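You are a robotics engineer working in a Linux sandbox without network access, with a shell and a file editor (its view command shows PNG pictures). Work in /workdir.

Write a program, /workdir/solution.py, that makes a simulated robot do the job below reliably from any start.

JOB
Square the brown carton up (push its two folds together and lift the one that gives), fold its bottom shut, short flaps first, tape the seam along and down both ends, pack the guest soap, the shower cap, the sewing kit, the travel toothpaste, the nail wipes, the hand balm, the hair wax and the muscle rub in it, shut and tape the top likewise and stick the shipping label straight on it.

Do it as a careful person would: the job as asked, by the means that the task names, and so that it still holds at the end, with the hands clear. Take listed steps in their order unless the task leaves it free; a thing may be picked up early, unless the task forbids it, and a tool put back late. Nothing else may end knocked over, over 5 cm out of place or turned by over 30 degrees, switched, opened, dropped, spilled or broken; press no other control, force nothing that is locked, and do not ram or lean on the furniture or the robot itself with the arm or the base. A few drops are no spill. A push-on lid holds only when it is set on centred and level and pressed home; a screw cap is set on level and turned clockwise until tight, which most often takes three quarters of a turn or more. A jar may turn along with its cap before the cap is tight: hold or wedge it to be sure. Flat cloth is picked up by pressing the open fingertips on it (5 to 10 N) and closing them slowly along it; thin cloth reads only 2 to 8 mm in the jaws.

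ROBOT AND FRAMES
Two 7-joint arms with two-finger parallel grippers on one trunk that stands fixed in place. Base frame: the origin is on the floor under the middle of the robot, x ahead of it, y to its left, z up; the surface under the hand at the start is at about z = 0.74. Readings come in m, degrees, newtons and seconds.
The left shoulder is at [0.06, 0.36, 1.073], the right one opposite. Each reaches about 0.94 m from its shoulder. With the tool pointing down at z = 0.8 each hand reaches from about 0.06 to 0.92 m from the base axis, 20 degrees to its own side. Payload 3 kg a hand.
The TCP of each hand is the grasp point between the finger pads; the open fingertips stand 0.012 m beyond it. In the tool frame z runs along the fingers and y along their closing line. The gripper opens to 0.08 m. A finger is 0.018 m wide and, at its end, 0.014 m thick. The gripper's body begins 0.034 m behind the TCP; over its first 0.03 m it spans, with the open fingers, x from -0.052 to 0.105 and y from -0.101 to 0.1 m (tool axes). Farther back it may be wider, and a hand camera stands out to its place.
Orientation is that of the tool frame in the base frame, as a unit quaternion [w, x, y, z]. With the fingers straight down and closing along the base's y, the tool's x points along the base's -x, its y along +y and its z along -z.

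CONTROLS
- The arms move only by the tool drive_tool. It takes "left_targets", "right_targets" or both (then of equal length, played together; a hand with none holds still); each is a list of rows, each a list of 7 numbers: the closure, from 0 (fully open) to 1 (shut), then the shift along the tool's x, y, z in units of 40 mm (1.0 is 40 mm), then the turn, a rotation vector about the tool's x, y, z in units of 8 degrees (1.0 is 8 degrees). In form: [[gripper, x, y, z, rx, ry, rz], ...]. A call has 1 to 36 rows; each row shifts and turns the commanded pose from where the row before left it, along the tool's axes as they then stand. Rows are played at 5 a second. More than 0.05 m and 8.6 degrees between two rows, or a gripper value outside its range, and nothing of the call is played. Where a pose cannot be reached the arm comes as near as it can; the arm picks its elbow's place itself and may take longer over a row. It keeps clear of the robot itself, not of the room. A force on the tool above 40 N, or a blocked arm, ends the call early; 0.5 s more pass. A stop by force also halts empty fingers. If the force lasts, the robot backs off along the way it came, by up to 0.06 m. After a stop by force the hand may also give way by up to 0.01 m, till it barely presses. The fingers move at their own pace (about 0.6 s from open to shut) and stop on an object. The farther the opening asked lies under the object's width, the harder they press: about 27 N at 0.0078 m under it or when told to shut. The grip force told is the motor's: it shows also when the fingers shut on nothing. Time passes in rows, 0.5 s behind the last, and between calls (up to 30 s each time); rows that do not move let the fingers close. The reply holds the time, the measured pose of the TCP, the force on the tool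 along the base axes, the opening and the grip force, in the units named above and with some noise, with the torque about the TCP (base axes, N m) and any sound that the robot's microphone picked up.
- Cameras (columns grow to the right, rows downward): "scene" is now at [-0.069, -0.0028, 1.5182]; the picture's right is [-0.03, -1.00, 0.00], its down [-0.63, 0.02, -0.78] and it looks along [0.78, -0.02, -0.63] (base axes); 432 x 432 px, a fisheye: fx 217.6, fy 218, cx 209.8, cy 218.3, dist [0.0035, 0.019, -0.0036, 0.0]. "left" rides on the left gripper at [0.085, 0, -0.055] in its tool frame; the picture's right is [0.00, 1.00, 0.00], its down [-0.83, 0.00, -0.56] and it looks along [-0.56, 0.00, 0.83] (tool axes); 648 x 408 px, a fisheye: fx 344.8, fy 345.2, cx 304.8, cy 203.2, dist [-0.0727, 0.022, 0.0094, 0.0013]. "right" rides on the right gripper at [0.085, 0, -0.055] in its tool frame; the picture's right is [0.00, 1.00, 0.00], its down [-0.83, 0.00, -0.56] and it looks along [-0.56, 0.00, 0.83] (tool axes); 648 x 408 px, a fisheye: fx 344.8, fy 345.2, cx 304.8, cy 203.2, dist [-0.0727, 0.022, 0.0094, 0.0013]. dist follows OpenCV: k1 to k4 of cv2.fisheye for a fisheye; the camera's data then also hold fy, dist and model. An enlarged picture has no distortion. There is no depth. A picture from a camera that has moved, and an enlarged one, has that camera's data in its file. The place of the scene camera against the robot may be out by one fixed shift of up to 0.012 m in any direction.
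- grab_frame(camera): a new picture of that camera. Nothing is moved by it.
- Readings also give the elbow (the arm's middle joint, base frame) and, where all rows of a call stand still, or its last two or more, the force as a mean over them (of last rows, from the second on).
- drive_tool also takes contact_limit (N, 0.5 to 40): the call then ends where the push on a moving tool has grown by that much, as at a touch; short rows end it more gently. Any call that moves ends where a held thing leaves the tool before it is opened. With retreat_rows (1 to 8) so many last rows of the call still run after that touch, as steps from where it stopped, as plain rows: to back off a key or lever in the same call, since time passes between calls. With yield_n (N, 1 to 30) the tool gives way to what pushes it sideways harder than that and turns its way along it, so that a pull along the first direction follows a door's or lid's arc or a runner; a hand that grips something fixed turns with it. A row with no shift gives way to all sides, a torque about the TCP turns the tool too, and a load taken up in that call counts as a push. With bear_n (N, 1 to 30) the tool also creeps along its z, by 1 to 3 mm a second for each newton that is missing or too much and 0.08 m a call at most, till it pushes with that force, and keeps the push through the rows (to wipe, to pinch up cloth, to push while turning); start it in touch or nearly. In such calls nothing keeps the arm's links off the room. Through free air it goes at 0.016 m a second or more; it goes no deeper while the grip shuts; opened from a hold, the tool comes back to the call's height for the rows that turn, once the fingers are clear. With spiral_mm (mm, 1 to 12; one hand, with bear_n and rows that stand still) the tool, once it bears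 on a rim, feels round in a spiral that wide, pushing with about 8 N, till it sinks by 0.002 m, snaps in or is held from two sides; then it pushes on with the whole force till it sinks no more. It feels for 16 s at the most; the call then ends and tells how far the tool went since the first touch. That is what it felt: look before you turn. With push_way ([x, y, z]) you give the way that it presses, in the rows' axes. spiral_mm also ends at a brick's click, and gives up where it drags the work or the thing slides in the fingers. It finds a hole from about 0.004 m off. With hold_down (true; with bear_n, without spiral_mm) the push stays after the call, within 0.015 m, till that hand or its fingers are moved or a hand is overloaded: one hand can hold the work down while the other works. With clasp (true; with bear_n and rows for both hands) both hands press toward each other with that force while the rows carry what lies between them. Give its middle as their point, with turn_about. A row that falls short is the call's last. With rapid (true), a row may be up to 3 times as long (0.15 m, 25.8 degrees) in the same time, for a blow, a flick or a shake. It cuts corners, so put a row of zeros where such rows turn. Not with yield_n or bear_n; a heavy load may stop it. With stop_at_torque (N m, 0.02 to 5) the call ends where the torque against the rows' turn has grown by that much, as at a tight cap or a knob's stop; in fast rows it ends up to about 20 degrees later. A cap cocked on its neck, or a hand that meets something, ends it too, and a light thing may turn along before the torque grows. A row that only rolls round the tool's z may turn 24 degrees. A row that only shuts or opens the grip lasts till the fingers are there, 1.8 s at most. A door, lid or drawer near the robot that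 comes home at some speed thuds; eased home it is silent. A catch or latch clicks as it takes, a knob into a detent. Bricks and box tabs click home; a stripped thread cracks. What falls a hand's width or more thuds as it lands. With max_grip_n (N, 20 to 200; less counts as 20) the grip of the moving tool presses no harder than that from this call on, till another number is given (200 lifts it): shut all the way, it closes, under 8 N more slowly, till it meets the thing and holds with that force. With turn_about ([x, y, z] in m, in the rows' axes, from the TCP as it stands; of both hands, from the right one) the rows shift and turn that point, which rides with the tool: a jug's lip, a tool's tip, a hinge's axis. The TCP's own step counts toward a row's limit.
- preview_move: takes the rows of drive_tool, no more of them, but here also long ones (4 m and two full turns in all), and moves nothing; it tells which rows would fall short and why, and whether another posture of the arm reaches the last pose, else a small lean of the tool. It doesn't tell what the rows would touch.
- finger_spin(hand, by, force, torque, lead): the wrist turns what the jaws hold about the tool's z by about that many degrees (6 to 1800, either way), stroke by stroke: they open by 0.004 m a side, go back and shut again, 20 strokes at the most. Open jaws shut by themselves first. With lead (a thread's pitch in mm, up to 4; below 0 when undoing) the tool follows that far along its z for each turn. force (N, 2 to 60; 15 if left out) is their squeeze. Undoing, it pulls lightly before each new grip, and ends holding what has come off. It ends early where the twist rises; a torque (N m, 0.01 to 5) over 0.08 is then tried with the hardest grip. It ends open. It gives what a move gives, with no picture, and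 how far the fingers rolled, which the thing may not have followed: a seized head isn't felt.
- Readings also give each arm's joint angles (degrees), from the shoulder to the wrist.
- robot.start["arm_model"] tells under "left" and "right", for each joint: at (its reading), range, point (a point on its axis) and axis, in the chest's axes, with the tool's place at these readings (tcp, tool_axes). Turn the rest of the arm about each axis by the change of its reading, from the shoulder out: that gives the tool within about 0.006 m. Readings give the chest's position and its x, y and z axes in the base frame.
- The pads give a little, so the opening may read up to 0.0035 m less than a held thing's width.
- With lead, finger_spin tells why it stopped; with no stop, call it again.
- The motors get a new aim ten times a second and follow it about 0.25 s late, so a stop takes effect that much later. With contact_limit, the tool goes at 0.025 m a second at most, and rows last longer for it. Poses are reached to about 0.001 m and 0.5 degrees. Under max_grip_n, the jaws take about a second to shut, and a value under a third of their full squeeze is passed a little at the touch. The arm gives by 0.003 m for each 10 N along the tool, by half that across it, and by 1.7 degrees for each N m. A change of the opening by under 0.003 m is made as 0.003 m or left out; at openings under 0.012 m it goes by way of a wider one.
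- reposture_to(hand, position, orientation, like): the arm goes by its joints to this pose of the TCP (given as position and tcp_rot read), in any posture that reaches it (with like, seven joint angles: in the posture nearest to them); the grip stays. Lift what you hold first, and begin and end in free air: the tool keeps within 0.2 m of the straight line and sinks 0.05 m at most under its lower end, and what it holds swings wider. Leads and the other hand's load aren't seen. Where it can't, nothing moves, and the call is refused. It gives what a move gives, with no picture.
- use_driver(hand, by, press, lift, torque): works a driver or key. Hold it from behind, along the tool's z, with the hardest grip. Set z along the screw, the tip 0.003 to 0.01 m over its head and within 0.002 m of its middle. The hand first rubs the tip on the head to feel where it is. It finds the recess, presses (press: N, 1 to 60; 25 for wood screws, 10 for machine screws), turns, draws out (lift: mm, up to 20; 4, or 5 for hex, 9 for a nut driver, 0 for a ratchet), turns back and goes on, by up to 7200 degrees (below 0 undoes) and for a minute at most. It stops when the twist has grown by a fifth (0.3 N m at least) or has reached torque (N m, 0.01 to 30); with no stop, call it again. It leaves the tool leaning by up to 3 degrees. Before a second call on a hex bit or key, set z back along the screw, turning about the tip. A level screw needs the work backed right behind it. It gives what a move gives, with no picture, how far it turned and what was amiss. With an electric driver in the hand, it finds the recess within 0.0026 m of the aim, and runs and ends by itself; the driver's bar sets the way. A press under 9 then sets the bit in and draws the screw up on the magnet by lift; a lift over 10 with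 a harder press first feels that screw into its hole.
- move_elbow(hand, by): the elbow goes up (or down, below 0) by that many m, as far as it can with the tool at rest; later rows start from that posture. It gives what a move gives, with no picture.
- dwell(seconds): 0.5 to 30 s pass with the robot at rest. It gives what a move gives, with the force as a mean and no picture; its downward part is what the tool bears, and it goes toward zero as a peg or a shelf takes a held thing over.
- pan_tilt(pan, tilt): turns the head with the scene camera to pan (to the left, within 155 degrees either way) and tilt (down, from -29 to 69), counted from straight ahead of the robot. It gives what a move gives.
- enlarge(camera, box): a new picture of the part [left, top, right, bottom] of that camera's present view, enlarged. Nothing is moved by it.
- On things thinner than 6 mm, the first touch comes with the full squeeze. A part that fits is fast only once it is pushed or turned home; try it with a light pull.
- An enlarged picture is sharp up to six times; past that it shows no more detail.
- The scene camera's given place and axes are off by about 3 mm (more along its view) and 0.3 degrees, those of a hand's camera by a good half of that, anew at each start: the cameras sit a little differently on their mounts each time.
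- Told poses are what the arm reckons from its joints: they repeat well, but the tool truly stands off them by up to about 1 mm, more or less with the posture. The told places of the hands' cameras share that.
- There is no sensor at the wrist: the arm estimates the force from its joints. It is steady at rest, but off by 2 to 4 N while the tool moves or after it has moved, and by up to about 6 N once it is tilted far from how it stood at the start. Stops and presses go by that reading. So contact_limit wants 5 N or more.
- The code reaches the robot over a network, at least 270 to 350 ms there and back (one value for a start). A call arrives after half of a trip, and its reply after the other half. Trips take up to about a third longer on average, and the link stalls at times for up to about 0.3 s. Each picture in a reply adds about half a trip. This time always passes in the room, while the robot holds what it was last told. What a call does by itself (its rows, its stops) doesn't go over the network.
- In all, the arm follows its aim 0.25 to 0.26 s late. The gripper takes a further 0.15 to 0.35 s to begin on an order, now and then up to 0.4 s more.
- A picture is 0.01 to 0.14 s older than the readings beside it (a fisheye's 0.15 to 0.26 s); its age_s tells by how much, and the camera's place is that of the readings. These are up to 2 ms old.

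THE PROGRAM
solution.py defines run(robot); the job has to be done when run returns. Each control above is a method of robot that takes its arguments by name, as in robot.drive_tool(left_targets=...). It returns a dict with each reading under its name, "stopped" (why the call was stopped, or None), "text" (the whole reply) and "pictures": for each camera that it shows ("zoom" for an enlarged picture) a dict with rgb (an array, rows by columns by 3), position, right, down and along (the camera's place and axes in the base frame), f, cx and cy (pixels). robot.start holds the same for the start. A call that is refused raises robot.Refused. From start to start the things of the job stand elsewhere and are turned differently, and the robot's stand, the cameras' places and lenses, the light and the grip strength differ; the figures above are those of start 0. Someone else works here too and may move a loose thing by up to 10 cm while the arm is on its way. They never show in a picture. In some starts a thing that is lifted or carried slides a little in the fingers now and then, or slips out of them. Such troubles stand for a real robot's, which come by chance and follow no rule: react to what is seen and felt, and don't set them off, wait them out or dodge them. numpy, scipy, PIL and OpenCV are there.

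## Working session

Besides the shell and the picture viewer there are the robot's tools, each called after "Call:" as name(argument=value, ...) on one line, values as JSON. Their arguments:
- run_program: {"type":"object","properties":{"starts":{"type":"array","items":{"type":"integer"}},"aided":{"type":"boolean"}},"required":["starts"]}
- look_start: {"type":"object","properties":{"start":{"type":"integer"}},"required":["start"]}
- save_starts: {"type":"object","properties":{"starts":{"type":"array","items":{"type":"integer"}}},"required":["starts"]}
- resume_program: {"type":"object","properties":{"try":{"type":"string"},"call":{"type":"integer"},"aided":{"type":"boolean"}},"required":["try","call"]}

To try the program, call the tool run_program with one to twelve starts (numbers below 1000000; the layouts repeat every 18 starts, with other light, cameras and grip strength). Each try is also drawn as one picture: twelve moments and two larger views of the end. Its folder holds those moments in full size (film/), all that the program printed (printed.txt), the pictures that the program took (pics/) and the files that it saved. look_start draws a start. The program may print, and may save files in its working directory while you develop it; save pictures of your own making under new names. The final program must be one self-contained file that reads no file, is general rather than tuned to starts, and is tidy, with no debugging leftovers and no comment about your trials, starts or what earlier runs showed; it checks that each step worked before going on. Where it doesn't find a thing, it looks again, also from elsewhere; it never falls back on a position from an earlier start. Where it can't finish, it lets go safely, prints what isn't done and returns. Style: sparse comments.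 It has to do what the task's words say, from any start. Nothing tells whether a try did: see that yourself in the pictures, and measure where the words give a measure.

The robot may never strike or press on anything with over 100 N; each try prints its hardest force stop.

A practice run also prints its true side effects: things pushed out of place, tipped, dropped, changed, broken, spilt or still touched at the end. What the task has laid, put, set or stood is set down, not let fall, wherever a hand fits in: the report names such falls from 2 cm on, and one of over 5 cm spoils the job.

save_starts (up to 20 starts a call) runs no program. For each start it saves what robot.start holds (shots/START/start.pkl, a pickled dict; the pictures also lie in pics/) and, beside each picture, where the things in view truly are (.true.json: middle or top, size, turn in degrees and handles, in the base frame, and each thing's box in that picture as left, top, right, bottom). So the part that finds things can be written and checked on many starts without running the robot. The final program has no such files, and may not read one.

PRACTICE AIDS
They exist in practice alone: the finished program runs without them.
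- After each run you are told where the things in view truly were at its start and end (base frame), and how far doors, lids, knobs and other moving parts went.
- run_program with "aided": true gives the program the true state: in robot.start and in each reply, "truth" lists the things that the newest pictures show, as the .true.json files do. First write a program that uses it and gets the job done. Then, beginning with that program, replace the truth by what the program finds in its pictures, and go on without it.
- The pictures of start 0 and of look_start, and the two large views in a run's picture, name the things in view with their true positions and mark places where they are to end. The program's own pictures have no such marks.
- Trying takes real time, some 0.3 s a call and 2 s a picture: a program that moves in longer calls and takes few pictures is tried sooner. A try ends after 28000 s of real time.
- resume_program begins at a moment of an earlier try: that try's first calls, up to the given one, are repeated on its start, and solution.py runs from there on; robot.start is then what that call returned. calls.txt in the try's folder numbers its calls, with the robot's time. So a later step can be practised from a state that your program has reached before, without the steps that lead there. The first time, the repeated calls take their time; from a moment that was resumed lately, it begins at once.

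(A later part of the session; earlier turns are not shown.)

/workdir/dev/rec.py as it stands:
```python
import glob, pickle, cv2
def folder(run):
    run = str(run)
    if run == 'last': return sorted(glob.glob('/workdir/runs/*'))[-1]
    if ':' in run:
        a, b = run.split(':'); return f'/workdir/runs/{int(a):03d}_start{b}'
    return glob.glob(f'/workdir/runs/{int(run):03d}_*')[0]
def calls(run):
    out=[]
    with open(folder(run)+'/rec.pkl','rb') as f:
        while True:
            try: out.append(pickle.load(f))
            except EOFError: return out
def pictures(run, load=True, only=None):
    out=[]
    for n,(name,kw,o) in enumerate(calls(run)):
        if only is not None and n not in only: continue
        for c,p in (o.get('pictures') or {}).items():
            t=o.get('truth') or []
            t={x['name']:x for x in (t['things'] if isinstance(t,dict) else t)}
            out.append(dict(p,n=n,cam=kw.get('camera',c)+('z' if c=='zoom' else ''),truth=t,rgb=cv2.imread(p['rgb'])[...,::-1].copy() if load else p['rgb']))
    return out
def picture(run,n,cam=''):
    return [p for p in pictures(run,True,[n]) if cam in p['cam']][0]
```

View /tmp/a.png

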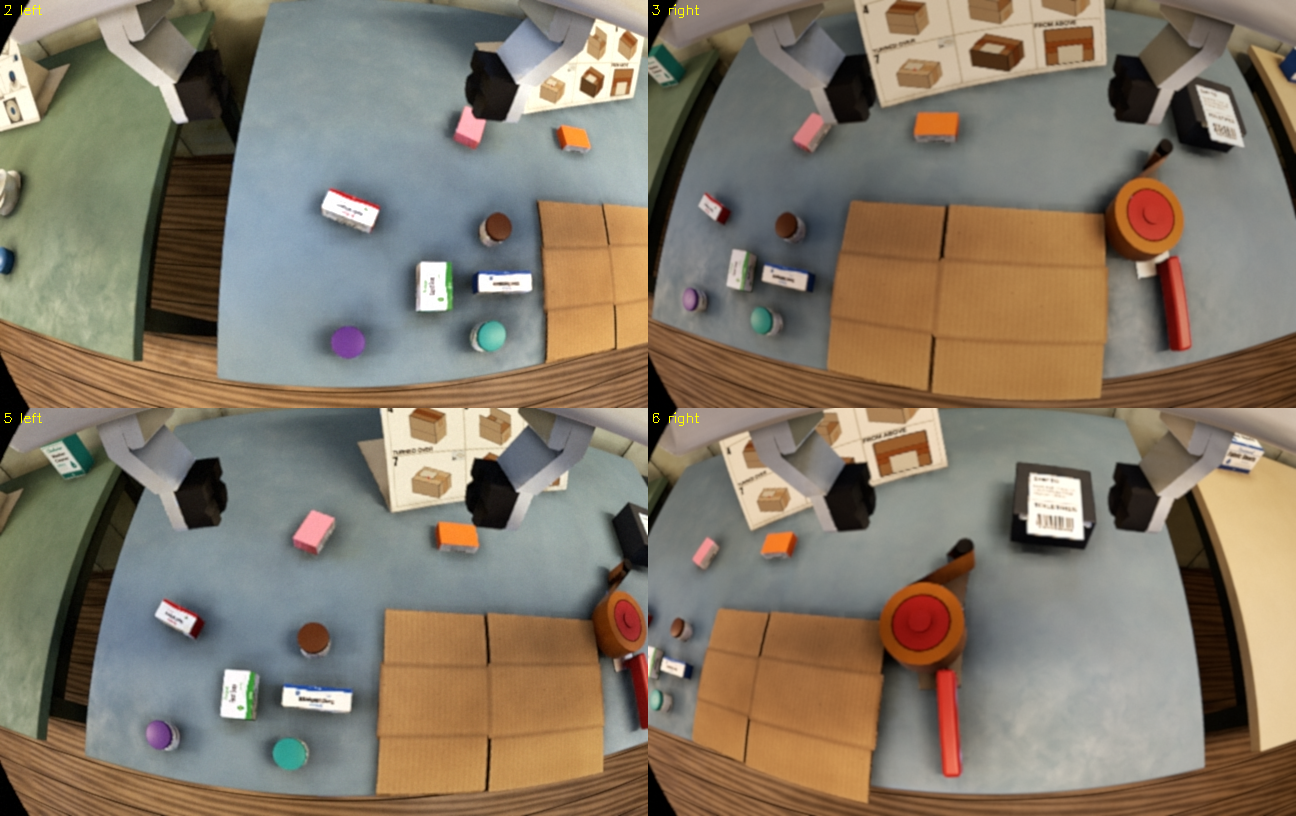

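```bash
cd /workdir; cat src/d_find.py; cat dev/t2.py; cat dev/t8.py
```

```text
# ---------------------------------------------------------------- finding things

def find_table(views):
    bare = cv2.erode(np.uint8((Plan.of(views, lambda v: v.thing) < -.5).any(0)), disc(5))
    _, labels, stats, _ = cv2.connectedComponentsWithStats(bare)
    if len(stats) < 2:
        raise Trouble('the table is not in view')
    large = np.flatnonzero(stats[1:, cv2.CC_STAT_AREA] > .15 * stats[1:, cv2.CC_STAT_AREA].max()) + 1
    table = np.zeros(Plan.SIZE, np.uint8)
    fill(table, cv2.boxPoints(cv2.minAreaRect(cv2.findNonZero(np.uint8(np.isin(labels, large))))))
    return cv2.dilate(table, disc(5)) > 0


def over(view, region):
    """The pixels whose rays meet the table's plane within a region of the plan."""
    x, y = np.meshgrid(np.arange(view.WIDTH) - view.WIDTH / 2, np.arange(view.HEIGHT) - view.HEIGHT / 2)
    rays = np.dstack([x, y, np.full(x.shape, view.FOCAL)]) @ view.axes
    reach = (TABLE - view.position[2]) / np.minimum(rays[..., 2:], -1e-3)
    return Plan.at(region, view.position + rays * reach) > 0


def card_evidence(views, table, others):
    def layer(view):
        card = view.coloured(CARD_HUE, .3)
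        return np.where(card, over(view, table) & ~view.mask(others), np.minimum(view.thing, -.2))
    return Evidence(views, layer)


def find_gun(views, table, expected=None):
    def red(view):
        return view.coloured(GUN_HUE, .6)
    x, y, _ = Plan.peak(Plan.of(views, red, .053).sum(0) * table, .07)
    starts = [(*apply(flat(x, y, yaw), (-.034, -.009, 0))[:2], yaw) for yaw in range(-180, 180, 10)]
    if expected is not None:
        starts.append((*expected[:2, 3], yaw_of(expected)))
    evidence = Evidence(views, lambda v: 2. * red(v) - 1)
    pose = flat(*evidence.fit(lambda *p: placed(flat(*p), GUN_RED), starts, (.004, .004, 3)))
    return pose if evidence.agreement(placed(pose, GUN_RED)) > .5 else None


def narrow(region, width):
    """The parts of a region of the plan that are nowhere as wide as that."""
    wide = cv2.morphologyEx(np.uint8(region), cv2.MORPH_OPEN, disc(round(width / Plan.CELL)))
    return region & (Plan.grown(wide, .005) == 0)


def find_label(views, table, expected=None):
    white = cv2.morphologyEx(Plan.of(views, View.white, LABEL_HEIGHT).max(0), cv2.MORPH_CLOSE, disc(9)) > .5
    dark = Plan.of(views, lambda v: (v.light < -.45) & (v.strength < .3), LABEL_HEIGHT).max(0)
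    inner = Plan.depth(narrow(white, .095) & table) > .025
    x, y, _ = Plan.peak(inner * cv2.GaussianBlur(dark, (0, 0), 15), .06)
    if expected is not None:
        x, y = expected[:2, 3]
    pose, fit = Evidence(views, lambda v: 2. * v.white() - 1).locate(LABEL, x, y, range(-75, 90, 15))
    return flat(*pose[:2, 3], wrap(yaw_of(pose), 180)) if fit > .35 else None


def find_stuck_label(views, place):
    """How far the label is turned from the place where it should stick, if it is there."""
    def shape(x, y, yaw):
        return placed(place @ flat(x, y, yaw, -LABEL_HEIGHT), LABEL)
    evidence = Evidence(views, lambda v: 2. * v.white() - 1)
    best = evidence.fit(shape, [(0, 0, 0)], (.008, .008, 6))
    return best[2] if evidence.agreement(shape(*best)) > .2 else None


def find_tube(views, table, others):
    """The pose of the carton that lies on its side, and the angle between its walls."""
    evidence = card_evidence(views, table, others)
    x, y, _ = Plan.peak(Plan.of(views, lambda v: v.coloured(CARD_HUE, .3)).sum(0) * table, .25)

    def shape(x, y, yaw, angle):
        return placed(flat(x, y, yaw), tube_shape(max(angle, 0)))

    def refined(yaw):
        starts = [(x - back, y + WIDE / 2 * cos(angle), yaw, angle) for back in (0, .06) for angle in (1, 30, 55, 80)]
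        return evidence.fit(shape, starts, (.02, .02, 6, 8), 6)
    *pose, angle = best = max(map(refined, (-25, 0, 25)), key=lambda p: evidence.covered(shape(*p)))
    return (flat(*pose), max(angle, 0)) if abs(pose[2]) < 60 and evidence.explains(shape(*best)) else None


def find_carton(views, table, others, height, expected, guesses):
    """The pose of the middle of the upright carton, and the angles of its upper flaps, from some guesses at these."""
    evidence = card_evidence(views, table, others)
    x, y, _ = Plan.peak(Plan.of(views, lambda v: v.coloured(CARD_HUE, .3), height).prod(0) * table, .2)
    starts = [(*expected[:2, 3], yaw_of(expected))] + [(x, y, yaw_of(expected) + yaw) for yaw in range(-90, 90, 15)]

    def shape(x, y, yaw, *flaps):
        return placed(flat(x, y, yaw, TABLE + height), carton_shape(height, np.clip(flaps, -100, 90)))

    def refined(flaps):
        pose = evidence.fit(lambda *p: shape(*p, *flaps), starts, (.008, .008, 4), 3)
        return evidence.fit(shape, [(*pose, *flaps)], (.004, .004, 2, 16, 16, 16, 16), 4)
    best = max(map(refined, guesses), key=lambda p: evidence.covered(shape(*p)))
    if not evidence.explains(shape(*best)):
        return None
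    return flat(*best[:3], TABLE + height), np.clip(best[3:], -100, 90)


def find_clutter(views, table, known):
    """Heights for whatever else hides the table: the wider, the taller it is taken to be."""
    bare = (Plan.of(views, lambda v: v.thing) < -.5).any(0) | (Plan.grown(Plan.heights(known), .015) > 0)
    return 3 * np.maximum(Plan.depth(~bare) - .008, 0) * table


def good_evidence(views, table, others):
    return Evidence(views, lambda v: np.where(over(v, table) & ~v.mask(others), v.thing, np.minimum(v.thing, 0)))


def find_goods(views, table, others, names, unmarked=None):
    """Each good by its colour among the small things on the table, then its place by its outline.

    `unmarked` gives, for a good that may have toppled, the region where any small thing left over counts as that good."""
    free = {view: ~view.mask(others, 4) for view in views}
    solid = Plan.of(views, lambda v: v.thing * free[v], .018)
    inner = (Plan.depth(table) > .012) & (Plan.POINTS[..., 0] < 1.08)
    small = narrow((solid.min(0) > -.3) & (solid.max(0) > .3) & inner, .08)
    small = cv2.morphologyEx(np.uint8(small), cv2.MORPH_OPEN, disc(7))
    looks = Plan.of(views, free.get, .018).sum(0) + .5
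    tinted = {name: Plan.of(views, lambda v: v.coloured(*colour, 8) & free[v], size[2] - .006).sum(0) / looks
              for name, (size, *colour) in GOODS.items() if name in names}
    order = sorted(tinted, key=lambda name: -Plan.peak(tinted[name] * small, .05)[2])
    evidence, goods = good_evidence(views, table, others), {}
    for name, signs in [(name, tinted[name]) for name in order] + list((unmarked or {}).items()):
        size = GOODS[name][0]
        good = Good(name, size, size[0] == size[1], np.eye(4))
        for _ in range(3):
            x, y, amount = Plan.peak(signs * small, .05)
            if name in goods or amount < .006:
                break
            x, y, _ = Plan.peak(small * Plan.around(x, y, .04), .05)
            small *= ~Plan.around(x, y, size[0] / 2 + .006)
            if evidence.locate(good.shape(), x, y, range(0, 180, 15), .004)[1] > .45:
                goods[name], good.pose = good, flat(x, y, 0)
    goods = [goods[name] for name in GOODS if name in goods]
    rough = {good: [apply(good.pose, drum(0, 0, .012, (0, .02)))] for good in goods}
    for _ in range(2):
        for good in goods:
            evidence = good_evidence(views, table, others + [p for g in goods if g is not good for p in rough[g]])
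            good.pose, _ = evidence.locate(good.shape(np.eye(4)), *good.pose[:2, 3], range(0, 180, 15))
            rough[good] = good.shape()
    return goods
import sys, glob, time; sys.path.insert(0,'/workdir/dev')
from rec import *
for f in sorted(glob.glob('/workdir/src/[a-y]_*.py')): exec(compile(open(f).read(),f,'exec'))
np.set_printoptions(precision=4,suppress=True,linewidth=200)
RUNS=[f"{47 if s<22 else 48}:{s}" for s in range(18,34)]
def views(run, only=None):
    C=calls(run); out=[]; last=None
    for n,(name,kw,o) in enumerate(C):
        if 'left_position' in o: last=o
        if name=='grab_frame' and kw['camera']!='scene' and (only is None or n in only):
            h=kw['camera']; p=dict(o['pictures'][h]); p['rgb']=cv2.imread(p['rgb'])[...,::-1].copy()
            w,x,y,z=last[h+'_tcp_rot']; T=shift(last[h+'_position']); T[:3,:3]=Rotation.from_quat([x,y,z,w]).as_matrix()
            v=View(p,T,last[h+'_width']); v.n=n; v.hand=h; v.T=T; v.pic=p; out.append(v)
            t=o.get('truth') or []; v.truth={x['name']:x for x in (t['things'] if isinstance(t,dict) else t)}
    return out
def alltruth(run):
    T={}
    for name,kw,o in calls(run):
        t=o.get('truth') or []; T.update({x['name']:x for x in (t['things'] if isinstance(t,dict) else t)})
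    return T
def err(P,t,dy=0,per=360):
    if P is None or t is None: return 'none'
    return f"({(P[0,3]-t['centre'][0])*1e3:5.1f} {(P[1,3]-t['centre'][1])*1e3:5.1f} {wrap(yaw_of(P)-t['yaw']-dy,per):5.1f})"
# regression of the finders on the recorded pictures of some runs; prints only the worst
from t2 import *
def sets(C):
    ns=[n for n,(k,kw,o) in enumerate(C) if k=='grab_frame']
    return [n for n in ns if n+1 in ns and n+3 in ns and n+4 in ns and n+2 not in ns and (n==2 or abs(C[n-1][2].get('left_position',[0,0,0])[2]-1.11)<.004 and C[n-1][2]['left_position'][1]>.2)], [n for n in ns if n-1 not in ns and n+1 not in ns]
R={}
def note(kind,run,n,P,t,dy=0,per=360,fit=1):
    R.setdefault(kind,[]).append((round(float(np.linalg.norm(P[:2,3]-t['centre'][:2]))*1e3,1) if P is not None else 999,round(abs(float(wrap(yaw_of(P)-t['yaw']-dy,per))),1) if P is not None else 999,round(float(fit),2),run,n,t['name']))
for run in sys.argv[1:]:
    over_,single=sets(calls(run)); A=alltruth(run); table=None
    for n in over_:
        V=views(run,(n,n+1,n+3,n+4)); T={}; [T.update(v.truth) for v in V]
        if table is None:
            table=find_table(V); gun,lab=find_gun(V,table),find_label(V,table)
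            if 'red tape gun' in T: note('gun',run,n,gun,T['red tape gun'])
            note('label',run,n,lab,T['shipping label'],90)
        others=placed(gun,GUN)+placed(lab,FEEDER); t=find_tube(V,table,others) if T.get('brown carton',{'centre':[0,0,0]})['centre'][2]<.76 else None
        if t: others+=placed(t[0],tube_shape(t[1] if t[1]>6 else 0))
        else: others+=placed(flat(.645,0,0,TABLE+TOP),carton_shape(TOP,(0,0,-75,-75)))
        names=[k for k in GOODS if k in T and not(abs(T[k]['centre'][0]-.645)<.11 and abs(T[k]['centre'][1])<.075 and not t)]
        G={g.name:g for g in find_goods(V,table,others,names)}
        for k in names: note('goods',run,n,G[k].pose if k in G else None,T[k],0,.01 if GOODS[k][0][0]==.04 else 180,1)
    for n in single:
        V=views(run,[n])
        if not V: continue
        v=V[0]; near=lambda k,d: k in v.truth and np.linalg.norm(v.T[:2,3]-v.truth[k]['centre'][:2])<d
        if near('shipping label',.1) and v.truth['shipping label']['centre'][2]<.817: note('label near',run,n,find_label(V,table,lab),v.truth['shipping label'],90)
        elif near('red tape gun',.13) and v.truth['red tape gun']['centre'][2]<.78: note('gun near',run,n,find_gun(V,table,gun),v.truth['red tape gun'])
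        else:
            G=[Good(k,s[0],s[0][0]==s[0][1],flat(*v.truth[k]['centre'][:2],v.truth[k]['yaw'])) for k,s in GOODS.items() if k in v.truth]
            for g in G:
                if near(g.name,.03):
                    ev=good_evidence(V,table,placed(gun,GUN)+[p for h in G if h is not g for p in h.shape()])
                    P,fit=ev.locate(g.shape(np.eye(4)),*(g.pose[:2,3]+.002),[yaw_of(g.pose)+2],.004); note('good near',run,n,P,v.truth[g.name],0,.01 if g.round else 180,fit)
for k,v in R.items():
    print(k,len(v),'mean',np.round(np.mean([x[:3] for x in v],0),2))
    for i,s in ((0,-1),(1,-1),(2,1)):
        if i<2 or 'good' in k: print('    ',sorted(v,key=lambda x:s*x[i])[:3])
```

```bash
cd /workdir; cat src/a_base.py src/b_shapes.py src/c_see.py
```

```text
"""Squares a flat carton up, tapes its bottom, packs it, tapes its top and labels it."""
import re
from contextlib import suppress
from dataclasses import dataclass

import cv2
import numpy as np
from scipy.ndimage import maximum_filter1d
from scipy.spatial.transform import Rotation

SIDE = {'left': 1, 'right': -1}
TABLE = 0.74
TIP, HALF_FINGER = 0.012, 0.009
WRIST_LIMIT = 158  # degrees of the fifth joint, less a margin
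GIVE = 0.0003  # of the arm, for each newton along the tool

LONG, WIDE, CARD, FLAP = 0.22, 0.15, 0.0035, 0.075
LONG_CREASE, SHORT_CREASE = 0.051, 0.047  # above the carton's middle
TOP, END, FLANK = 0.0528, LONG / 2 + CARD, WIDE / 2 + CARD
TALL = LONG_CREASE + FLAP
LABEL_HEIGHT, LABEL_LONG, LABEL_WIDE = 0.075, 0.114, 0.076

# name: size, hue, least strength of colour, range of lightness
GOODS = {
    'guest soap': ((.062, .042, .026), 89, .4, (-3, 1)),
    'shower cap': ((.060, .040, .024), -58, .3, (0, 1)),
    'sewing kit': ((.064, .042, .022), 6, .85, (-.45, 1)),
    'travel toothpaste': ((.084, .028, .026), -168, .5, (-3, 1)),
    'nail wipes': ((.070, .030, .030), -38, .6, (-3, 0)),
    'hand balm': ((.040, .040, .036), -107, .4, (-3, 1)),
    'hair wax': ((.040, .040, .036), -7, .45, (-3, -.25)),
    'muscle rub': ((.040, .040, .036), 143, .45, (-3, 1)),
}
# name: where in the carton its middle goes, and how far behind that the fingers hold it
BERTHS = {
    'guest soap': (0, -.023, -.008), 'shower cap': (.07, -.023, .017), 'sewing kit': (-.07, -.023, .017),
    'travel toothpaste': (.047, -.027, 0), 'nail wipes': (-.047, -.027, 0),
    'hand balm': (.052, .023, 0), 'hair wax': (.005, .023, 0), 'muscle rub': (-.052, .023, 0),
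}
CARD_HUE, GUN_HUE = 5, -35


class Trouble(Exception):
    pass


# ---------------------------------------------------------------- geometry

def shift(x, y=None, z=None):
    T = np.eye(4)
    T[:3, 3] = x if y is None else (x, y, z)
    return T


def turn(axis, degrees):
    T = np.eye(4)
    i, j = {'x': (1, 2), 'y': (2, 0), 'z': (0, 1)}[axis]
    T[i, i] = T[j, j] = cos(degrees)
    T[j, i], T[i, j] = sin(degrees), -sin(degrees)
    return T


def sin(degrees):
    return np.sin(np.radians(degrees))


def cos(degrees):
    return np.cos(np.radians(degrees))


def wrap(degrees, period=360):
    return (degrees + period / 2) % period - period / 2


def flat(x, y, yaw, z=TABLE):
    return shift(x, y, z) @ turn('z', yaw)


def yaw_of(T):
    return np.degrees(np.arctan2(T[1, 0], T[0, 0]))


def apply(T, points):
    return np.asarray(points, float) @ T[:3, :3].T + T[:3, 3]


def inverse(T):
    return np.linalg.inv(T)


def rotvec(T):
    return Rotation.from_matrix(T[:3, :3]).as_rotvec()


def apart(A, B):
    D = inverse(A) @ B
    return np.linalg.norm(D[:3, 3]), np.degrees(np.linalg.norm(rotvec(D)))


def blend(A, B, share):
    T = shift(A[:3, 3] + (B[:3, 3] - A[:3, 3]) * share)
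    T[:3, :3] = A[:3, :3] @ Rotation.from_rotvec(rotvec(inverse(A) @ B) * share).as_matrix()
    return T


def raised(T, by):
    return shift(0, 0, by) @ T


def tool(point, heading=0., lean=0., roll=0.):
    """Fingers down, then leant so that they point along `heading`. Unless rolled, the camera is behind them."""
    return shift(point) @ turn('z', heading) @ turn('y', 180 - lean) @ turn('z', roll)


def fingertip(point, heading=0., lean=0., edge=0):
    """The tool with its tip at a point: the tip's middle, or its edge toward (1) or away from (-1) the heading."""
    return tool(point, heading, lean) @ shift(edge * HALF_FINGER, 0, -TIP)


def both(path):
    return {hand: path(side) for hand, side in SIDE.items()}


def block(xs, ys, zs):
    return np.array([[x, y, z] for x in xs for y in ys for z in zs], float)


def drum(x, y, radius, zs):
    return np.array([[x + radius * cos(a), y + radius * sin(a), z] for a in range(0, 360, 20) for z in zs])


def placed(T, parts):
    return [apply(T, part) for part in parts]


# ---------------------------------------------------------------- shapes, each a list of convex parts

GUN_RED = [block((-.153, -.023), (-.027, -.008), (.016, .044)), drum(.034, .009, .037, [.053])]
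GUN = GUN_RED + [drum(.034, .009, .054, (0, .058)), block((-.03, .154), (-.063, -.01), (0, .055))]
LABEL = [block((-LABEL_LONG / 2, LABEL_LONG / 2), (-LABEL_WIDE / 2, LABEL_WIDE / 2), [LABEL_HEIGHT])]
FEEDER = LABEL + [block((-.03, .08), (-.058, .058), (0, LABEL_HEIGHT))]


def tube_shape(angle):
    """The carton on its side, from flat (0) to square (90), about the middle of the wall that it lies on."""
    low = [(y, z) for y in (LONG / 2 + .001, -LONG / 2 - .001) for z in (.001, .009)]
    high = [(y - WIDE * cos(angle), z + WIDE * sin(angle)) for y, z in low]
    return [np.array([[x, y, z] for x in (-TALL, TALL) for y, z in low + high])]


def carton_shape(height, flaps):
    """The upright carton about its middle; the flaps (near, far, left, right) count inward from upright."""
    parts = [block((-END, END), (-FLANK, FLANK), (-height, LONG_CREASE))]
    for heading, angle in zip((180, 0, 90, -90), flaps):
        out, half, crease = (LONG / 2, WIDE / 2, SHORT_CREASE) if heading % 180 == 0 else (WIDE / 2, LONG / 2, LONG_CREASE)
        hinge = turn('z', heading) @ shift(out + CARD / 2, 0, crease) @ turn('y', -angle)
        parts.append(apply(hinge, block((-CARD / 2, CARD / 2), (-half, half), (0, FLAP))))
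    return parts


def hand_points(opening):
    across = np.linspace(-.101, .101, 15)
    fingers = [[x, side * (opening / 2 + y), z] for side in (-1, 1) for x in (-.009, 0, .009)
               for y, z in ((0, TIP), (.007, TIP), (.014, TIP), (.014, -.004), (.02, -.018), (.025, -.03))]
    return np.vstack([fingers, block((-.02, 0, .02), across, [-.034]), block((-.03, .03), across, (-.06, -.1)),
                      block([-.052], (-.016, 0, .016), (-.04, -.06, -.082)),
                      block((.073, .09, .107), (-.014, 0, .014), (-.045, -.08)), drum(0, 0, .046, (-.11, -.15, -.2))])


@dataclass(eq=False)
class Good:
    name: str
    size: tuple
    round: bool
    pose: np.ndarray

    def shape(self, pose=None):
        a, b, height = self.size
        part = drum(0, 0, a / 2, (0, height)) if self.round else block((-a / 2, a / 2), (-b / 2, b / 2), (0, height))
        return [apply(self.pose if pose is None else pose, part)]


# ---------------------------------------------------------------- pictures

def fill(image, corners, value=1):
    cv2.fillConvexPoly(image, cv2.convexHull(np.int32(corners * 8)), value, shift=3)


def disc(width):
    return cv2.getStructuringElement(cv2.MORPH_ELLIPSE, (width, width))


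class View:
    """A hand camera's picture, freed of its distortion, its colours measured against the bare table's."""
    FOCAL, WIDTH, HEIGHT = 320., 900, 520

    def __init__(self, picture, pose, opening):
        self.position = np.array(picture['position'])
        self.axes = np.array([picture['right'], picture['down'], picture['along']])
        x, y = np.meshgrid((np.arange(self.WIDTH) - self.WIDTH / 2) / self.FOCAL,
                           (np.arange(self.HEIGHT) - self.HEIGHT / 2) / self.FOCAL)
        radius = np.hypot(x, y) + 1e-9
        angle = np.arctan(radius)
        scale = angle * np.polyval([*picture['dist'][::-1], 1], angle ** 2) / radius
        u = np.float32(picture['cx'] + picture['f'] * x * scale)
        v = np.float32(picture['cy'] + picture['fy'] * y * scale)
        rows, columns = picture['rgb'].shape[:2]
        own = [np.array([[x, side * (opening / 2 + y), z] for x in (-.01, .01) for y, z in
                         ((-.002, .013), (.015, .013), (-.002, -.01), (.029, -.034), (.006, -.034))])
               for side in (-1, 1)] + [block((0, .022), (-.1, .1), [-.034])]
        self.seen = (u > 0) & (v > 0) & (u < columns - 1) & (v < rows - 1) & ~self.mask(placed(pose, own))
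        self.weight = np.float32(self.seen * np.cos(angle) ** 3)
        self.measure_colours(cv2.remap(picture['rgb'], u, v, cv2.INTER_LINEAR))

    def measure_colours(self, rgb):
        g = np.log(cv2.GaussianBlur(np.float32(rgb), (0, 0), .7) + 12)
        tones = np.dstack([g[..., 0] - g[..., 2], 1.5 * g[..., 1] - .75 * (g[..., 0] + g[..., 2]), g.mean(2)])
        blue = self.seen & (tones[..., 0] < -.08) & (abs(tones[..., 1]) < .18) & (tones[..., 2] > 3.9)
        table = np.median(tones[blue], 0) if blue.any() else np.float32([-.2, 0, 4.8])

        def smooth(layer):
            small = cv2.resize(layer, None, fx=1 / 6, fy=1 / 6, interpolation=cv2.INTER_AREA)
            return cv2.resize(cv2.GaussianBlur(small, (0, 0), 4), (self.WIDTH, self.HEIGHT))

        def near(off, tolerance):
            return self.seen & (np.hypot(off[..., 0], off[..., 1]) < tolerance) & (abs(off[..., 2] + .2) < .6)

        def against(bare):
            bare = cv2.erode(np.float32(bare), disc(5))
            return tones - (smooth(tones * bare[..., None]) + .002 * table) / (smooth(bare)[..., None] + .002)

        edges = np.linalg.norm(cv2.morphologyEx(cv2.GaussianBlur(tones, (0, 0), 1.2), cv2.MORPH_GRADIENT, disc(3)), axis=2)
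        even = near(tones - table, .3) & (edges < .015 + 2 * np.median(edges[self.seen]))
        _, patches = cv2.connectedComponents(cv2.erode(np.uint8(even), disc(3)))
        areas = np.bincount(patches[blue & (patches > 0)], minlength=patches.max() + 1)
        warm, green, self.light = against(near(against(areas[patches] > .15 * areas.max()), .08)).transpose(2, 0, 1)
        odd = np.hypot(warm, green) + np.interp(self.light, (-2, -.8, -.7, 0, 1), (1, -.1, -.1, 0, .3))
        self.thing = cv2.morphologyEx(np.float32(np.clip(odd / .06 - 2, -1, 1)), cv2.MORPH_CLOSE, disc(3))
        self.hue = np.degrees(np.arctan2(green, warm - .22))
        self.strength = np.hypot(green, warm - .22)

    def coloured(self, hue, strength, light=(-3, 1), tolerance=16):
        lit = (self.light > light[0]) & (self.light < light[1])
        return (abs(wrap(self.hue - hue)) < tolerance) & (self.strength > strength) & lit

    def white(self):
        pale = np.uint8((self.thing > 0) & (self.strength < .3) & (self.light > -.05))
        return cv2.morphologyEx(pale, cv2.MORPH_CLOSE, disc(15)) > 0

    def project(self, points):
        d = (points - self.position) @ self.axes.T
        return d[..., :2] / np.maximum(d[..., 2:], .01) * self.FOCAL + (self.WIDTH / 2, self.HEIGHT / 2)

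    def mask(self, parts, margin=0):
        out = np.zeros((self.HEIGHT, self.WIDTH), np.uint8)
        for part in parts:
            fill(out, self.project(part))
        return cv2.dilate(out, disc(2 * margin + 1)) > 0

    def sample(self, layer, points):
        uv = np.float32(self.project(points))
        return cv2.remap(np.float32(layer * self.seen), uv[..., 0], uv[..., 1], cv2.INTER_LINEAR)


class Evidence:
    """For each pixel of some views, from -1 to 1, whether it shows the thing that is looked for."""

    def __init__(self, views, layer):
        self.views = views
        self.layers = [np.float32(layer(view) * view.weight) for view in views]

    def covered(self, parts):
        total = 0.
        for view, layer in zip(self.views, self.layers):
            outlines = [view.project(part) for part in parts]
            corners = np.vstack(outlines)
            low, high = (np.int32(np.clip(c, 0, (view.WIDTH, view.HEIGHT))) for c in (corners.min(0), corners.max(0) + 2))
            if (high > low).all():
                mask = np.zeros((high - low)[::-1], np.uint8)
                for outline in outlines:
                    fill(mask, outline - low)
                total += cv2.mean(layer[low[1]:high[1], low[0]:high[0]], mask)[0] * cv2.countNonZero(mask)
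        return total

    def agreement(self, parts):
        masks = [view.mask(parts) for view in self.views]
        area = sum(view.weight[mask].sum() for view, mask in zip(self.views, masks))
        return sum(layer[mask].sum() for layer, mask in zip(self.layers, masks)) / (area + 20)

    def explains(self, parts):
        share = self.covered(parts) / (sum(layer[layer > 0].sum() for layer in self.layers) + 20)
        return self.agreement(parts) > .45 and share > .5

    def fit(self, shape, starts, steps, halvings=5):
        """The numbers, from the best of the starts on, for which the shape covers the most evidence."""
        best = np.array(max(starts, key=lambda p: self.covered(shape(*p))), float)
        score = self.covered(shape(*best))
        for level in range(halvings + 1):
            for _ in range(15):
                before = best
                for step in np.diag(steps) / 2 ** level:
                    for trial in (best + step, best - step):
                        if (value := self.covered(shape(*trial))) > score:
                            best, score = trial, value
                            break
                if best is before:
                    break
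                while (value := self.covered(shape(*(trial := 2 * best - before)))) > score:
                    before, best, score = best, trial, value
        return best

    def locate(self, parts, x, y, yaws, step=.008):
        """Where a rigid thing stands on the table, and how well the pictures bear that out."""
        pose = flat(*self.fit(lambda *p: placed(flat(*p), parts), [(x, y, yaw) for yaw in yaws], (step, step, 6)))
        return pose, self.agreement(placed(pose, parts))


class Plan:
    """A grid over the table, seen from above."""
    CELL, CORNER, SIZE = .0025, np.array([.35, -.9]), (320, 640)
    POINTS = np.dstack([*(np.indices(SIZE) * CELL + CORNER[:, None, None]), np.full(SIZE, TABLE)])

    @classmethod
    def of(cls, views, layer, height=0.):
        return np.array([view.sample(layer(view), cls.POINTS + (0, 0, height)) for view in views])

    @classmethod
    def peak(cls, grid, width):
        smooth = cv2.GaussianBlur(np.float32(grid), (0, 0), width / cls.CELL / 3)
        return (*cls.POINTS[np.unravel_index(smooth.argmax(), cls.SIZE)][:2], smooth.max())

    @classmethod
    def around(cls, x, y, radius):
        return np.linalg.norm(cls.POINTS[..., :2] - (x, y), axis=2) < radius

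    @classmethod
    def heights(cls, parts):
        grid = np.zeros(cls.SIZE, np.float32)
        for part in sorted(parts, key=lambda p: p[:, 2].max()):
            fill(grid, (part[:, 1::-1] - cls.CORNER[::-1]) / cls.CELL, float(part[:, 2].max() - TABLE))
        return grid

    @classmethod
    def at(cls, grid, points):
        index = np.clip(np.rint((points[..., :2] - cls.CORNER) / cls.CELL), 0, np.array(cls.SIZE) - 1).astype(int)
        return grid[index[..., 0], index[..., 1]]

    @classmethod
    def depth(cls, region):
        return cv2.distanceTransform(np.uint8(region), cv2.DIST_L2, 5) * cls.CELL

    @classmethod
    def grown(cls, grid, by):
        return cv2.dilate(np.float32(grid), disc(2 * round(by / cls.CELL) + 1))
```

```bash
cd /workdir; cat src/e_arms.py src/f_plan.py src/g_poses.py
```

```text
# ---------------------------------------------------------------- moving

def heading_of(T):
    return np.degrees(np.arctan2(-T[..., 1, 0] - T[..., 0, 1], T[..., 1, 1] - T[..., 0, 0]))


def from_shoulder(hand, point):
    return point - (.06, .36 * SIDE[hand], 1.073)


def twist(hand, T):
    """How far the wrist is rolled from the middle of its range."""
    out = from_shoulder(hand, T[..., :3, 3])
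    return wrap(heading_of(T) - np.degrees(np.arctan2(out[..., 1], out[..., 0])) + 45 * SIDE[hand])


def reachable(hand, T, limit=.708):
    wrist = from_shoulder(hand, T[..., :3, 3] - .2104 * T[..., :3, 2])
    along = (wrist * T[..., :3, 2]).sum(-1)
    across = np.sqrt((wrist ** 2).sum(-1) - along ** 2)
    cramped = (across < .31) & (np.hypot(along, across) < .62)
    return (np.hypot(along, across - .088) < limit) & (abs(twist(hand, T)) < 155) & ~cramped


def sweep(hand, A, B, count=5):
    """Poses from A to B, with the wrist rolling the way round that it can."""
    by = wrap(heading_of(B) - heading_of(A))
    if max(A[2, 2], B[2, 2]) < -.6:
        by += 360 * round((twist(hand, B) - twist(hand, A) - by) / 360)
    return [blend(A, B @ turn('z', by), share) @ turn('z', -by * share) for share in np.linspace(0, 1, count)]


class Arms:
    def __init__(self, robot):
        self.robot, self.now, self.sounds = robot, robot.start, []
        self.aim = {hand: self.pose(hand) for hand in SIDE}
        self.opening = {hand: self.width(hand) for hand in SIDE}

    def pose(self, hand):
        T = shift(self.now[hand + '_position'])
        T[:3, :3] = Rotation.from_quat(np.roll(self.now[hand + '_tcp_rot'], -1)).as_matrix()
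        return T

    def width(self, hand):
        return self.now[hand + '_width']

    def squeeze(self):
        """The force with which the hands press what lies between them."""
        return (self.now['left_force'][1] - self.now['right_force'][1]) / 2

    def view(self, hand):
        return View(self.robot.grab_frame(camera=hand)['pictures'][hand], self.pose(hand), self.width(hand))

    def sync(self, *hands, share=1.):
        """Takes the measured poses for the commanded ones, or in part, to follow their slow drift."""
        for hand in hands:
            self.aim[hand] = blend(self.aim[hand], self.pose(hand), share)

    def row(self, hand, T):
        step, self.aim[hand] = inverse(self.aim[hand]) @ T, T
        return [float(v) for v in (np.clip(1 - self.opening[hand] / .08, 0, 1), *step[:3, 3] / .04, *np.degrees(rotvec(step)) / 8)]

    def go(self, left=None, right=None, speed=.22, spin=40., rest=0, **options):
        """Drives the hands, in step, through a pose or a list of poses each."""
        paths = {hand: [self.aim[hand], *np.reshape(path, (-1, 4, 4))]
                 for hand, path in zip(SIDE, (left, right)) if path is not None}
        legs = max(map(len, paths.values())) - 1
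        paths = {hand: path + path[-1:] * (legs + 2 - len(path)) for hand, path in paths.items()}
        rows = [5 * max(max(np.divide(apart(*path[i:i + 2]), (speed, spin))) for path in paths.values()) for i in range(legs)]
        marks = np.cumsum([0] + [n + 1e-9 if n < 2 else np.ceil(n) for n in rows])
        steps = np.interp(np.linspace(0, marks[-1], int(np.ceil(marks[-1])) + 1)[1:], marks, range(legs + 1))
        steps = [*steps] + [legs] * rest
        for first in range(0, len(steps), 36):
            targets = {hand + '_targets': [self.row(hand, blend(*path[int(s):int(s) + 2], s % 1)) for s in steps[first:first + 36]]
                       for hand, path in paths.items()}
            self.now = self.robot.drive_tool(**targets, **options)
            self.sounds += re.findall(r'\w+', ' '.join(re.findall(r'^heard:(.*)', self.now['text'], re.M)))
            if self.now['stopped']:
                self.sync(*paths)
                raise Trouble(self.now['stopped'])
            if 'out of reach' in self.now['text']:
                self.sync(*paths)
        if any((np.array(apart(self.aim[hand], path[-1])) > (.006, 4)).any() for hand, path in paths.items()):
            raise Trouble('a pose is out of reach')

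    def travel(self, height, speed=.22, **goals):
        """Up to a height, across and down to the goals, all of it in free air."""
        def lifted(T):
            return raised(T, max(0, height - T[2, 3]))
        self.go(**{hand: sweep(hand, lifted(self.aim[hand]), lifted(goal)) + [goal] for hand, goal in goals.items()},
                speed=speed, rest=1)
        self.sync(*goals, share=.3)

    def move_by(self, speed=.15, **shifts):
        self.go(**{hand: shift(by) @ self.aim[hand] for hand, by in shifts.items()}, speed=speed)

    def jaws(self, hand, opening):
        self.opening[hand] = opening
        self.go(**{hand: self.aim[hand]}, rest=3)
        return self.width(hand)

    def joint(self, hand, number):
        return self.now[hand + '_joint angles'][number - 1]

    def wound(self, hand):
        return abs(self.joint(hand, 3))

    def unwind(self, hand):
        """Turns the upper arm back to its middle while the tool keeps its pose, if there is a way."""
        q, T = self.now[hand + '_joint angles'], self.aim[hand]
        try:
            self.now = self.robot.reposture_to(
                hand=hand, position=T[:3, 3].tolist(), like=[q[0] + q[2], -15, 0, q[3], 0, q[5], q[6]],
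                orientation=np.roll(Rotation.from_matrix(T[:3, :3]).as_quat(), 1).tolist())
        except self.robot.Refused:
            return
        if self.now['stopped']:
            self.sync(hand)


# ---------------------------------------------------------------- choosing grips and places

@dataclass
class Grip:
    hand: str
    pose: np.ndarray  # of the tool, in the good's frame
    width: float
    opening: float
    cost: float


class Obstacles:
    def __init__(self, heights):
        self.heights = heights
        self.tight, self.roomy = Plan.grown(heights, .003), Plan.grown(heights, .01)

    def cost(self, hand, poses, opening, limit=.708):
        """For each pose of the tool: 0 where the hand has room, 1 where it has little, else infinite."""
        cost = np.full(len(poses), np.inf)
        fine = reachable(hand, poses, limit) & reachable(hand, raised(poses, .18), limit)
        points = hand_points(opening) @ poses[fine, :3, :3].transpose(0, 2, 1) + poses[fine, None, :3, 3]
        tight, roomy = ((points[..., 2] - TABLE - Plan.at(grid, points)).min(1) > .002 for grid in (self.tight, self.roomy))
        cost[fine] = np.where(roomy, 0, np.where(tight, 1, np.inf))
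        return cost


def grips(good, obstacles, packing, limit=.708):
    """The ways to take a good where it stands, the best first. For packing it is taken across, and nearly from above."""
    length, width, height = good.size
    steepest = (15 if good.round else 25) if packing else 45
    ways = [(heading, width, 0) for heading in range(0, 360, 15 if good.round else 180)]
    if not good.round and not packing and length < .072:
        ways += [(90, length, 1), (270, length, 1)]
    level = min(max(height + .002, .026) if packing else height - .002, .032)
    found = []
    for hand in SIDE:
        for heading, across, penalty in ways:
            most = .004 if good.round else (length + width - across) / 2 - .012
            offsets = [BERTHS[good.name][2]] if packing else np.linspace(-most, most, 5)
            tries = [(lean, offset) for lean in range(-steepest, steepest + 1, 5) for offset in offsets]
            poses = np.array([turn('z', heading) @ tool((-offset, 0, level), 0, lean) for lean, offset in tries])
            for slack in (.024, .012):
                opening = min(across + slack, .08)
                costs = obstacles.cost(hand, good.pose @ poses, opening, limit) + abs(twist(hand, good.pose @ poses)) / 300
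                costs += [abs(lean) / 30 + abs(offset) * 40 - 60 * (opening - across) + penalty for lean, offset in tries]
                best = costs.argmin()
                if costs[best] < np.inf:
                    far_side = SIDE[hand] * good.pose[1, 3] < -.02
                    found.append(Grip(hand, poses[best], across, opening, costs[best] + far_side))
    return sorted(found, key=lambda grip: grip.cost)


def free_place(good, grip, now, later, allowed):
    """The best place within `allowed` to which this grip can bring the good now, and from which it can be packed later."""
    length, width, height = good.size
    cells = Plan.POINTS[::5, ::5][allowed[::5, ::5]]
    places = np.repeat([turn('z', yaw) for yaw in range(0, 360, 30)], len(cells), 0)
    places[:, :3, 3] = np.tile(cells, (12, 1))
    foot = drum(0, 0, width / 2, [0]) if good.round else block(np.linspace(-.5, .5, 7) * length, (-width / 2, width / 2), [0])
    foot = foot @ places[:, :3, :3].transpose(0, 2, 1) + places[:, None, :3, 3]
    gap = Plan.at(Plan.depth(now.heights < .002), foot).min(1)
    fine = Plan.at(allowed, foot).all(1) & (gap > .012)
    places, gap = places[fine], gap[fine]
    cost = now.cost(grip.hand, places @ grip.pose, grip.opening) + np.interp(gap, (.012, .036, .1), (2, 0, .6))
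    cost += np.min([later.cost(grip.hand, places @ tool((0, 0, height - .002), heading), width + .024)
                    for heading in range(0, 360, 90 if good.round else 180)], 0)
    cost += abs(twist(grip.hand, places @ grip.pose) - twist(grip.hand, good.pose @ grip.pose)) / 400
    cost += np.linalg.norm(places[:, :2, 3] - good.pose[:2, 3], axis=1)
    return (cost.min(), places[cost.argmin()]) if len(cost) else (np.inf, None)


def pull(good, obstacles):
    """A hand, its shut fingertips' pose on the good's top, and the poses through which they draw it within reach."""
    hand = 'left' if good.pose[1, 3] > 0 else 'right'
    out = from_shoulder(hand, good.pose[:3, 3])
    outward = np.degrees(np.arctan2(out[1], out[0]))
    middle = good.pose[:3, 3] + (0, 0, good.size[2])
    presses = np.array([fingertip(middle - short * np.array([*way(outward), 0]), outward + 180 + aside, -lean, 1)
                        for short in (0, .004, .008) for lean in (30, 35, 40, 45) for aside in (0, -15, 15)])
    fine = obstacles.cost(hand, presses, 0, .712) < np.inf
    if not fine.any():
        return None
    press = inverse(good.pose) @ presses[fine.argmax()]
    for distance in (.04, .06, .08, .1):
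        for aside in (0, -30, 30, -60, 60):
            for spin in [0] if good.round else (0, -20, 20, -40, 40):
                end = shift(*-distance * way(outward + aside), 0) @ good.pose @ turn('z', spin)
                path = np.array([blend(good.pose, end, share) for share in np.linspace(0, 1, 6)])
                clear = not any(Plan.at(obstacles.heights, good.shape(pose)[0]).any() for pose in path[1:])
                if clear and (obstacles.cost(hand, path @ press, 0, .712) < np.inf).all():
                    if grips(Good(good.name, good.size, good.round, end), obstacles, False, .698):
                        return hand, press, path


# ---------------------------------------------------------------- where the hands go, in the carton's frames

def way(degrees):
    return np.array([cos(degrees), sin(degrees)])


def at_folds(left, right, left_lean, right_lean):
    """A fingertip of each hand at (y, z) on the lying carton, the cameras facing each other."""
    return {'left': fingertip((0, *left), 90, -left_lean, -1), 'right': fingertip((0, *right), -90, right_lean, -1)}


def squeezing(angle, squeeze):
    """The left fold held down and the right one lifted, both pushed together."""
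    left = LONG / 2 + .002 - squeeze + CARD * sin(angle) * (angle > 30), np.interp(angle, (15, 35), (.0036, .0061))
    right = -LONG / 2 - WIDE * cos(angle) + squeeze, WIDE * sin(angle) - .004
    return at_folds(left, right, 10, np.interp(angle, (10, 40), (8, 0)))


def bending(angle, wall=None, gap=0.):
    """The tube bent to an angle; it rolls up on its right lower edge, so that its right wall stands at `wall`."""
    wall = np.interp(angle, (0, 35, 50, 60, 90, 120, 150), (0, 35, 48, 52, 65, 82, 100)) if wall is None else wall
    foot = np.array([-LONG / 2 + np.interp(angle, (35, 90, 150), (0, -.02, 0)), CARD])
    up, out, lean = way(180 - wall), CARD * way(90 - wall) + (gap, 0), .4 * max(0, angle - 70)
    left = foot + LONG * way(angle - wall) + .01 * up + out
    right = foot + WIDE * up - out - .007 * way(180 - max(wall, 90 - lean))
    return at_folds(left, right, max(10, wall - 28), -lean)


def clasping(frame, half):
    return both(lambda side: frame @ fingertip((0, side * half, 0), 90 * side, -80, -1))


def on_flap(angle, along, off, out=WIDE / 2, crease=LONG_CREASE):
    """The point (outward, up) that lies `along` a flap from its crease and `off` its outer face."""
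    return (out + CARD / 2, crease) + along * way(90 + angle) + (off + CARD / 2) * way(angle)


def on_short_flap(angle, along, off):
    return on_flap(angle, along, off, LONG / 2, SHORT_CREASE)


def tucking_across(side, angle, gap=0.):
    """The back of a wide open finger on a short flap, while the seam runs from left to right."""
    out, z = on_short_flap(angle, .035, gap)
    return turn('z', -90) @ fingertip((0, side * (out + .053), z))


def tucking(side, angle, gap=0.):
    """A finger of the open left hand on the near short flap, the shut right hand on the far one."""
    thick, aside = (.013, .0465) if side > 0 else (.026, 0)
    out, z = on_short_flap(angle, .05, gap + thick / 2 * abs(cos(angle)) + .003 * sin(angle))
    return fingertip((-side * (out + aside), 0, z), 90 * side, -20)


def on_long_flap(side, angle, along, lean, gap=0., face=1, x=0.):
    """Fingertips on the outer (1) or inner (-1) face of a long flap."""
    out, z = on_flap(angle, along, face * (CARD / 2 + gap + HALF_FINGER * abs(cos(angle + lean))) - CARD / 2)
    return fingertip((x, side * out, z), -90 * side, lean)


def folding(side, angle, gap=0.):
    return on_long_flap(side, angle, .05, np.interp(angle, (0, 90), (45, 30)), gap)


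def splaying(side, angle, gap=0.):
    return on_long_flap(side, angle, .045, 15, gap, -1)


def shoving(side, angle, gap=0., x=0.):
    """Fingers that slant by 45 degrees: their backs lift a splayed long flap by its edge, then their tips fold it."""
    if angle >= -45:
        return on_long_flap(side, angle, np.interp(angle, (-45, 20), (.06, .048)), 45, gap, x=x)
    out, z = on_flap(angle, FLAP, 0) - .015 * way(45) - (HALF_FINGER + gap) * way(135)
    return fingertip((x, side * out, z), -90 * side, 45)


def palming(gap):
    """The left hand's body across both short flaps, its shut fingers between them."""
    return tool((0, .042, SHORT_CREASE + CARD / 2 + gap), -90, -5) @ shift(0, 0, .034)


def straddling(gap, angle=90):
    """The left hand's fingers on either side of the seam at its near end, the outer one on the left flap."""
    out, z = on_flap(angle, .048, gap)
    return fingertip((-.097, out - .029, z), 0, 20, -1)


def steadying(gap):
    return fingertip((0, .06, TOP + gap), -90, 40, -1)


# Leant and skewed, so that the handle's tail lies against the hand's camera and the gun cannot twist in the jaws.
GUN_GRIP = tool((-.044, -.0175, .027), 0, 25) @ turn('z', -16)
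ROLLER = inverse(GUN_GRIP) @ shift(.1415, -.0505, .025)
ROLLER_RADIUS = .012
BOTTOM_TAIL, TOP_TAIL = .056, .048
LABEL_PLACE = shift(0, -.036, TOP)


def rolling(x, z, tilt):
    """The gun's roller across the seam at (x, z), the gun nose down and tilted toward the robot."""
    return shift(x, 0, z) @ turn('y', 90 - tilt) @ turn('x', 90)


def pinching(back):
    """Fingers above and below the label's overhang, pointing at the line where it bends up from the feeder."""
    return tool((-.019, 0, LABEL_HEIGHT + .0005), 0, 56, 90) @ shift(0, 0, -.0315 - back)


def laying(slope, x, z):
    return LABEL_PLACE @ tool((x, 0, z), 0, 90 - slope, 90)


def pinning(x, y, gap):
    return LABEL_PLACE @ fingertip((x, y, gap), -90, 45, -1)
```

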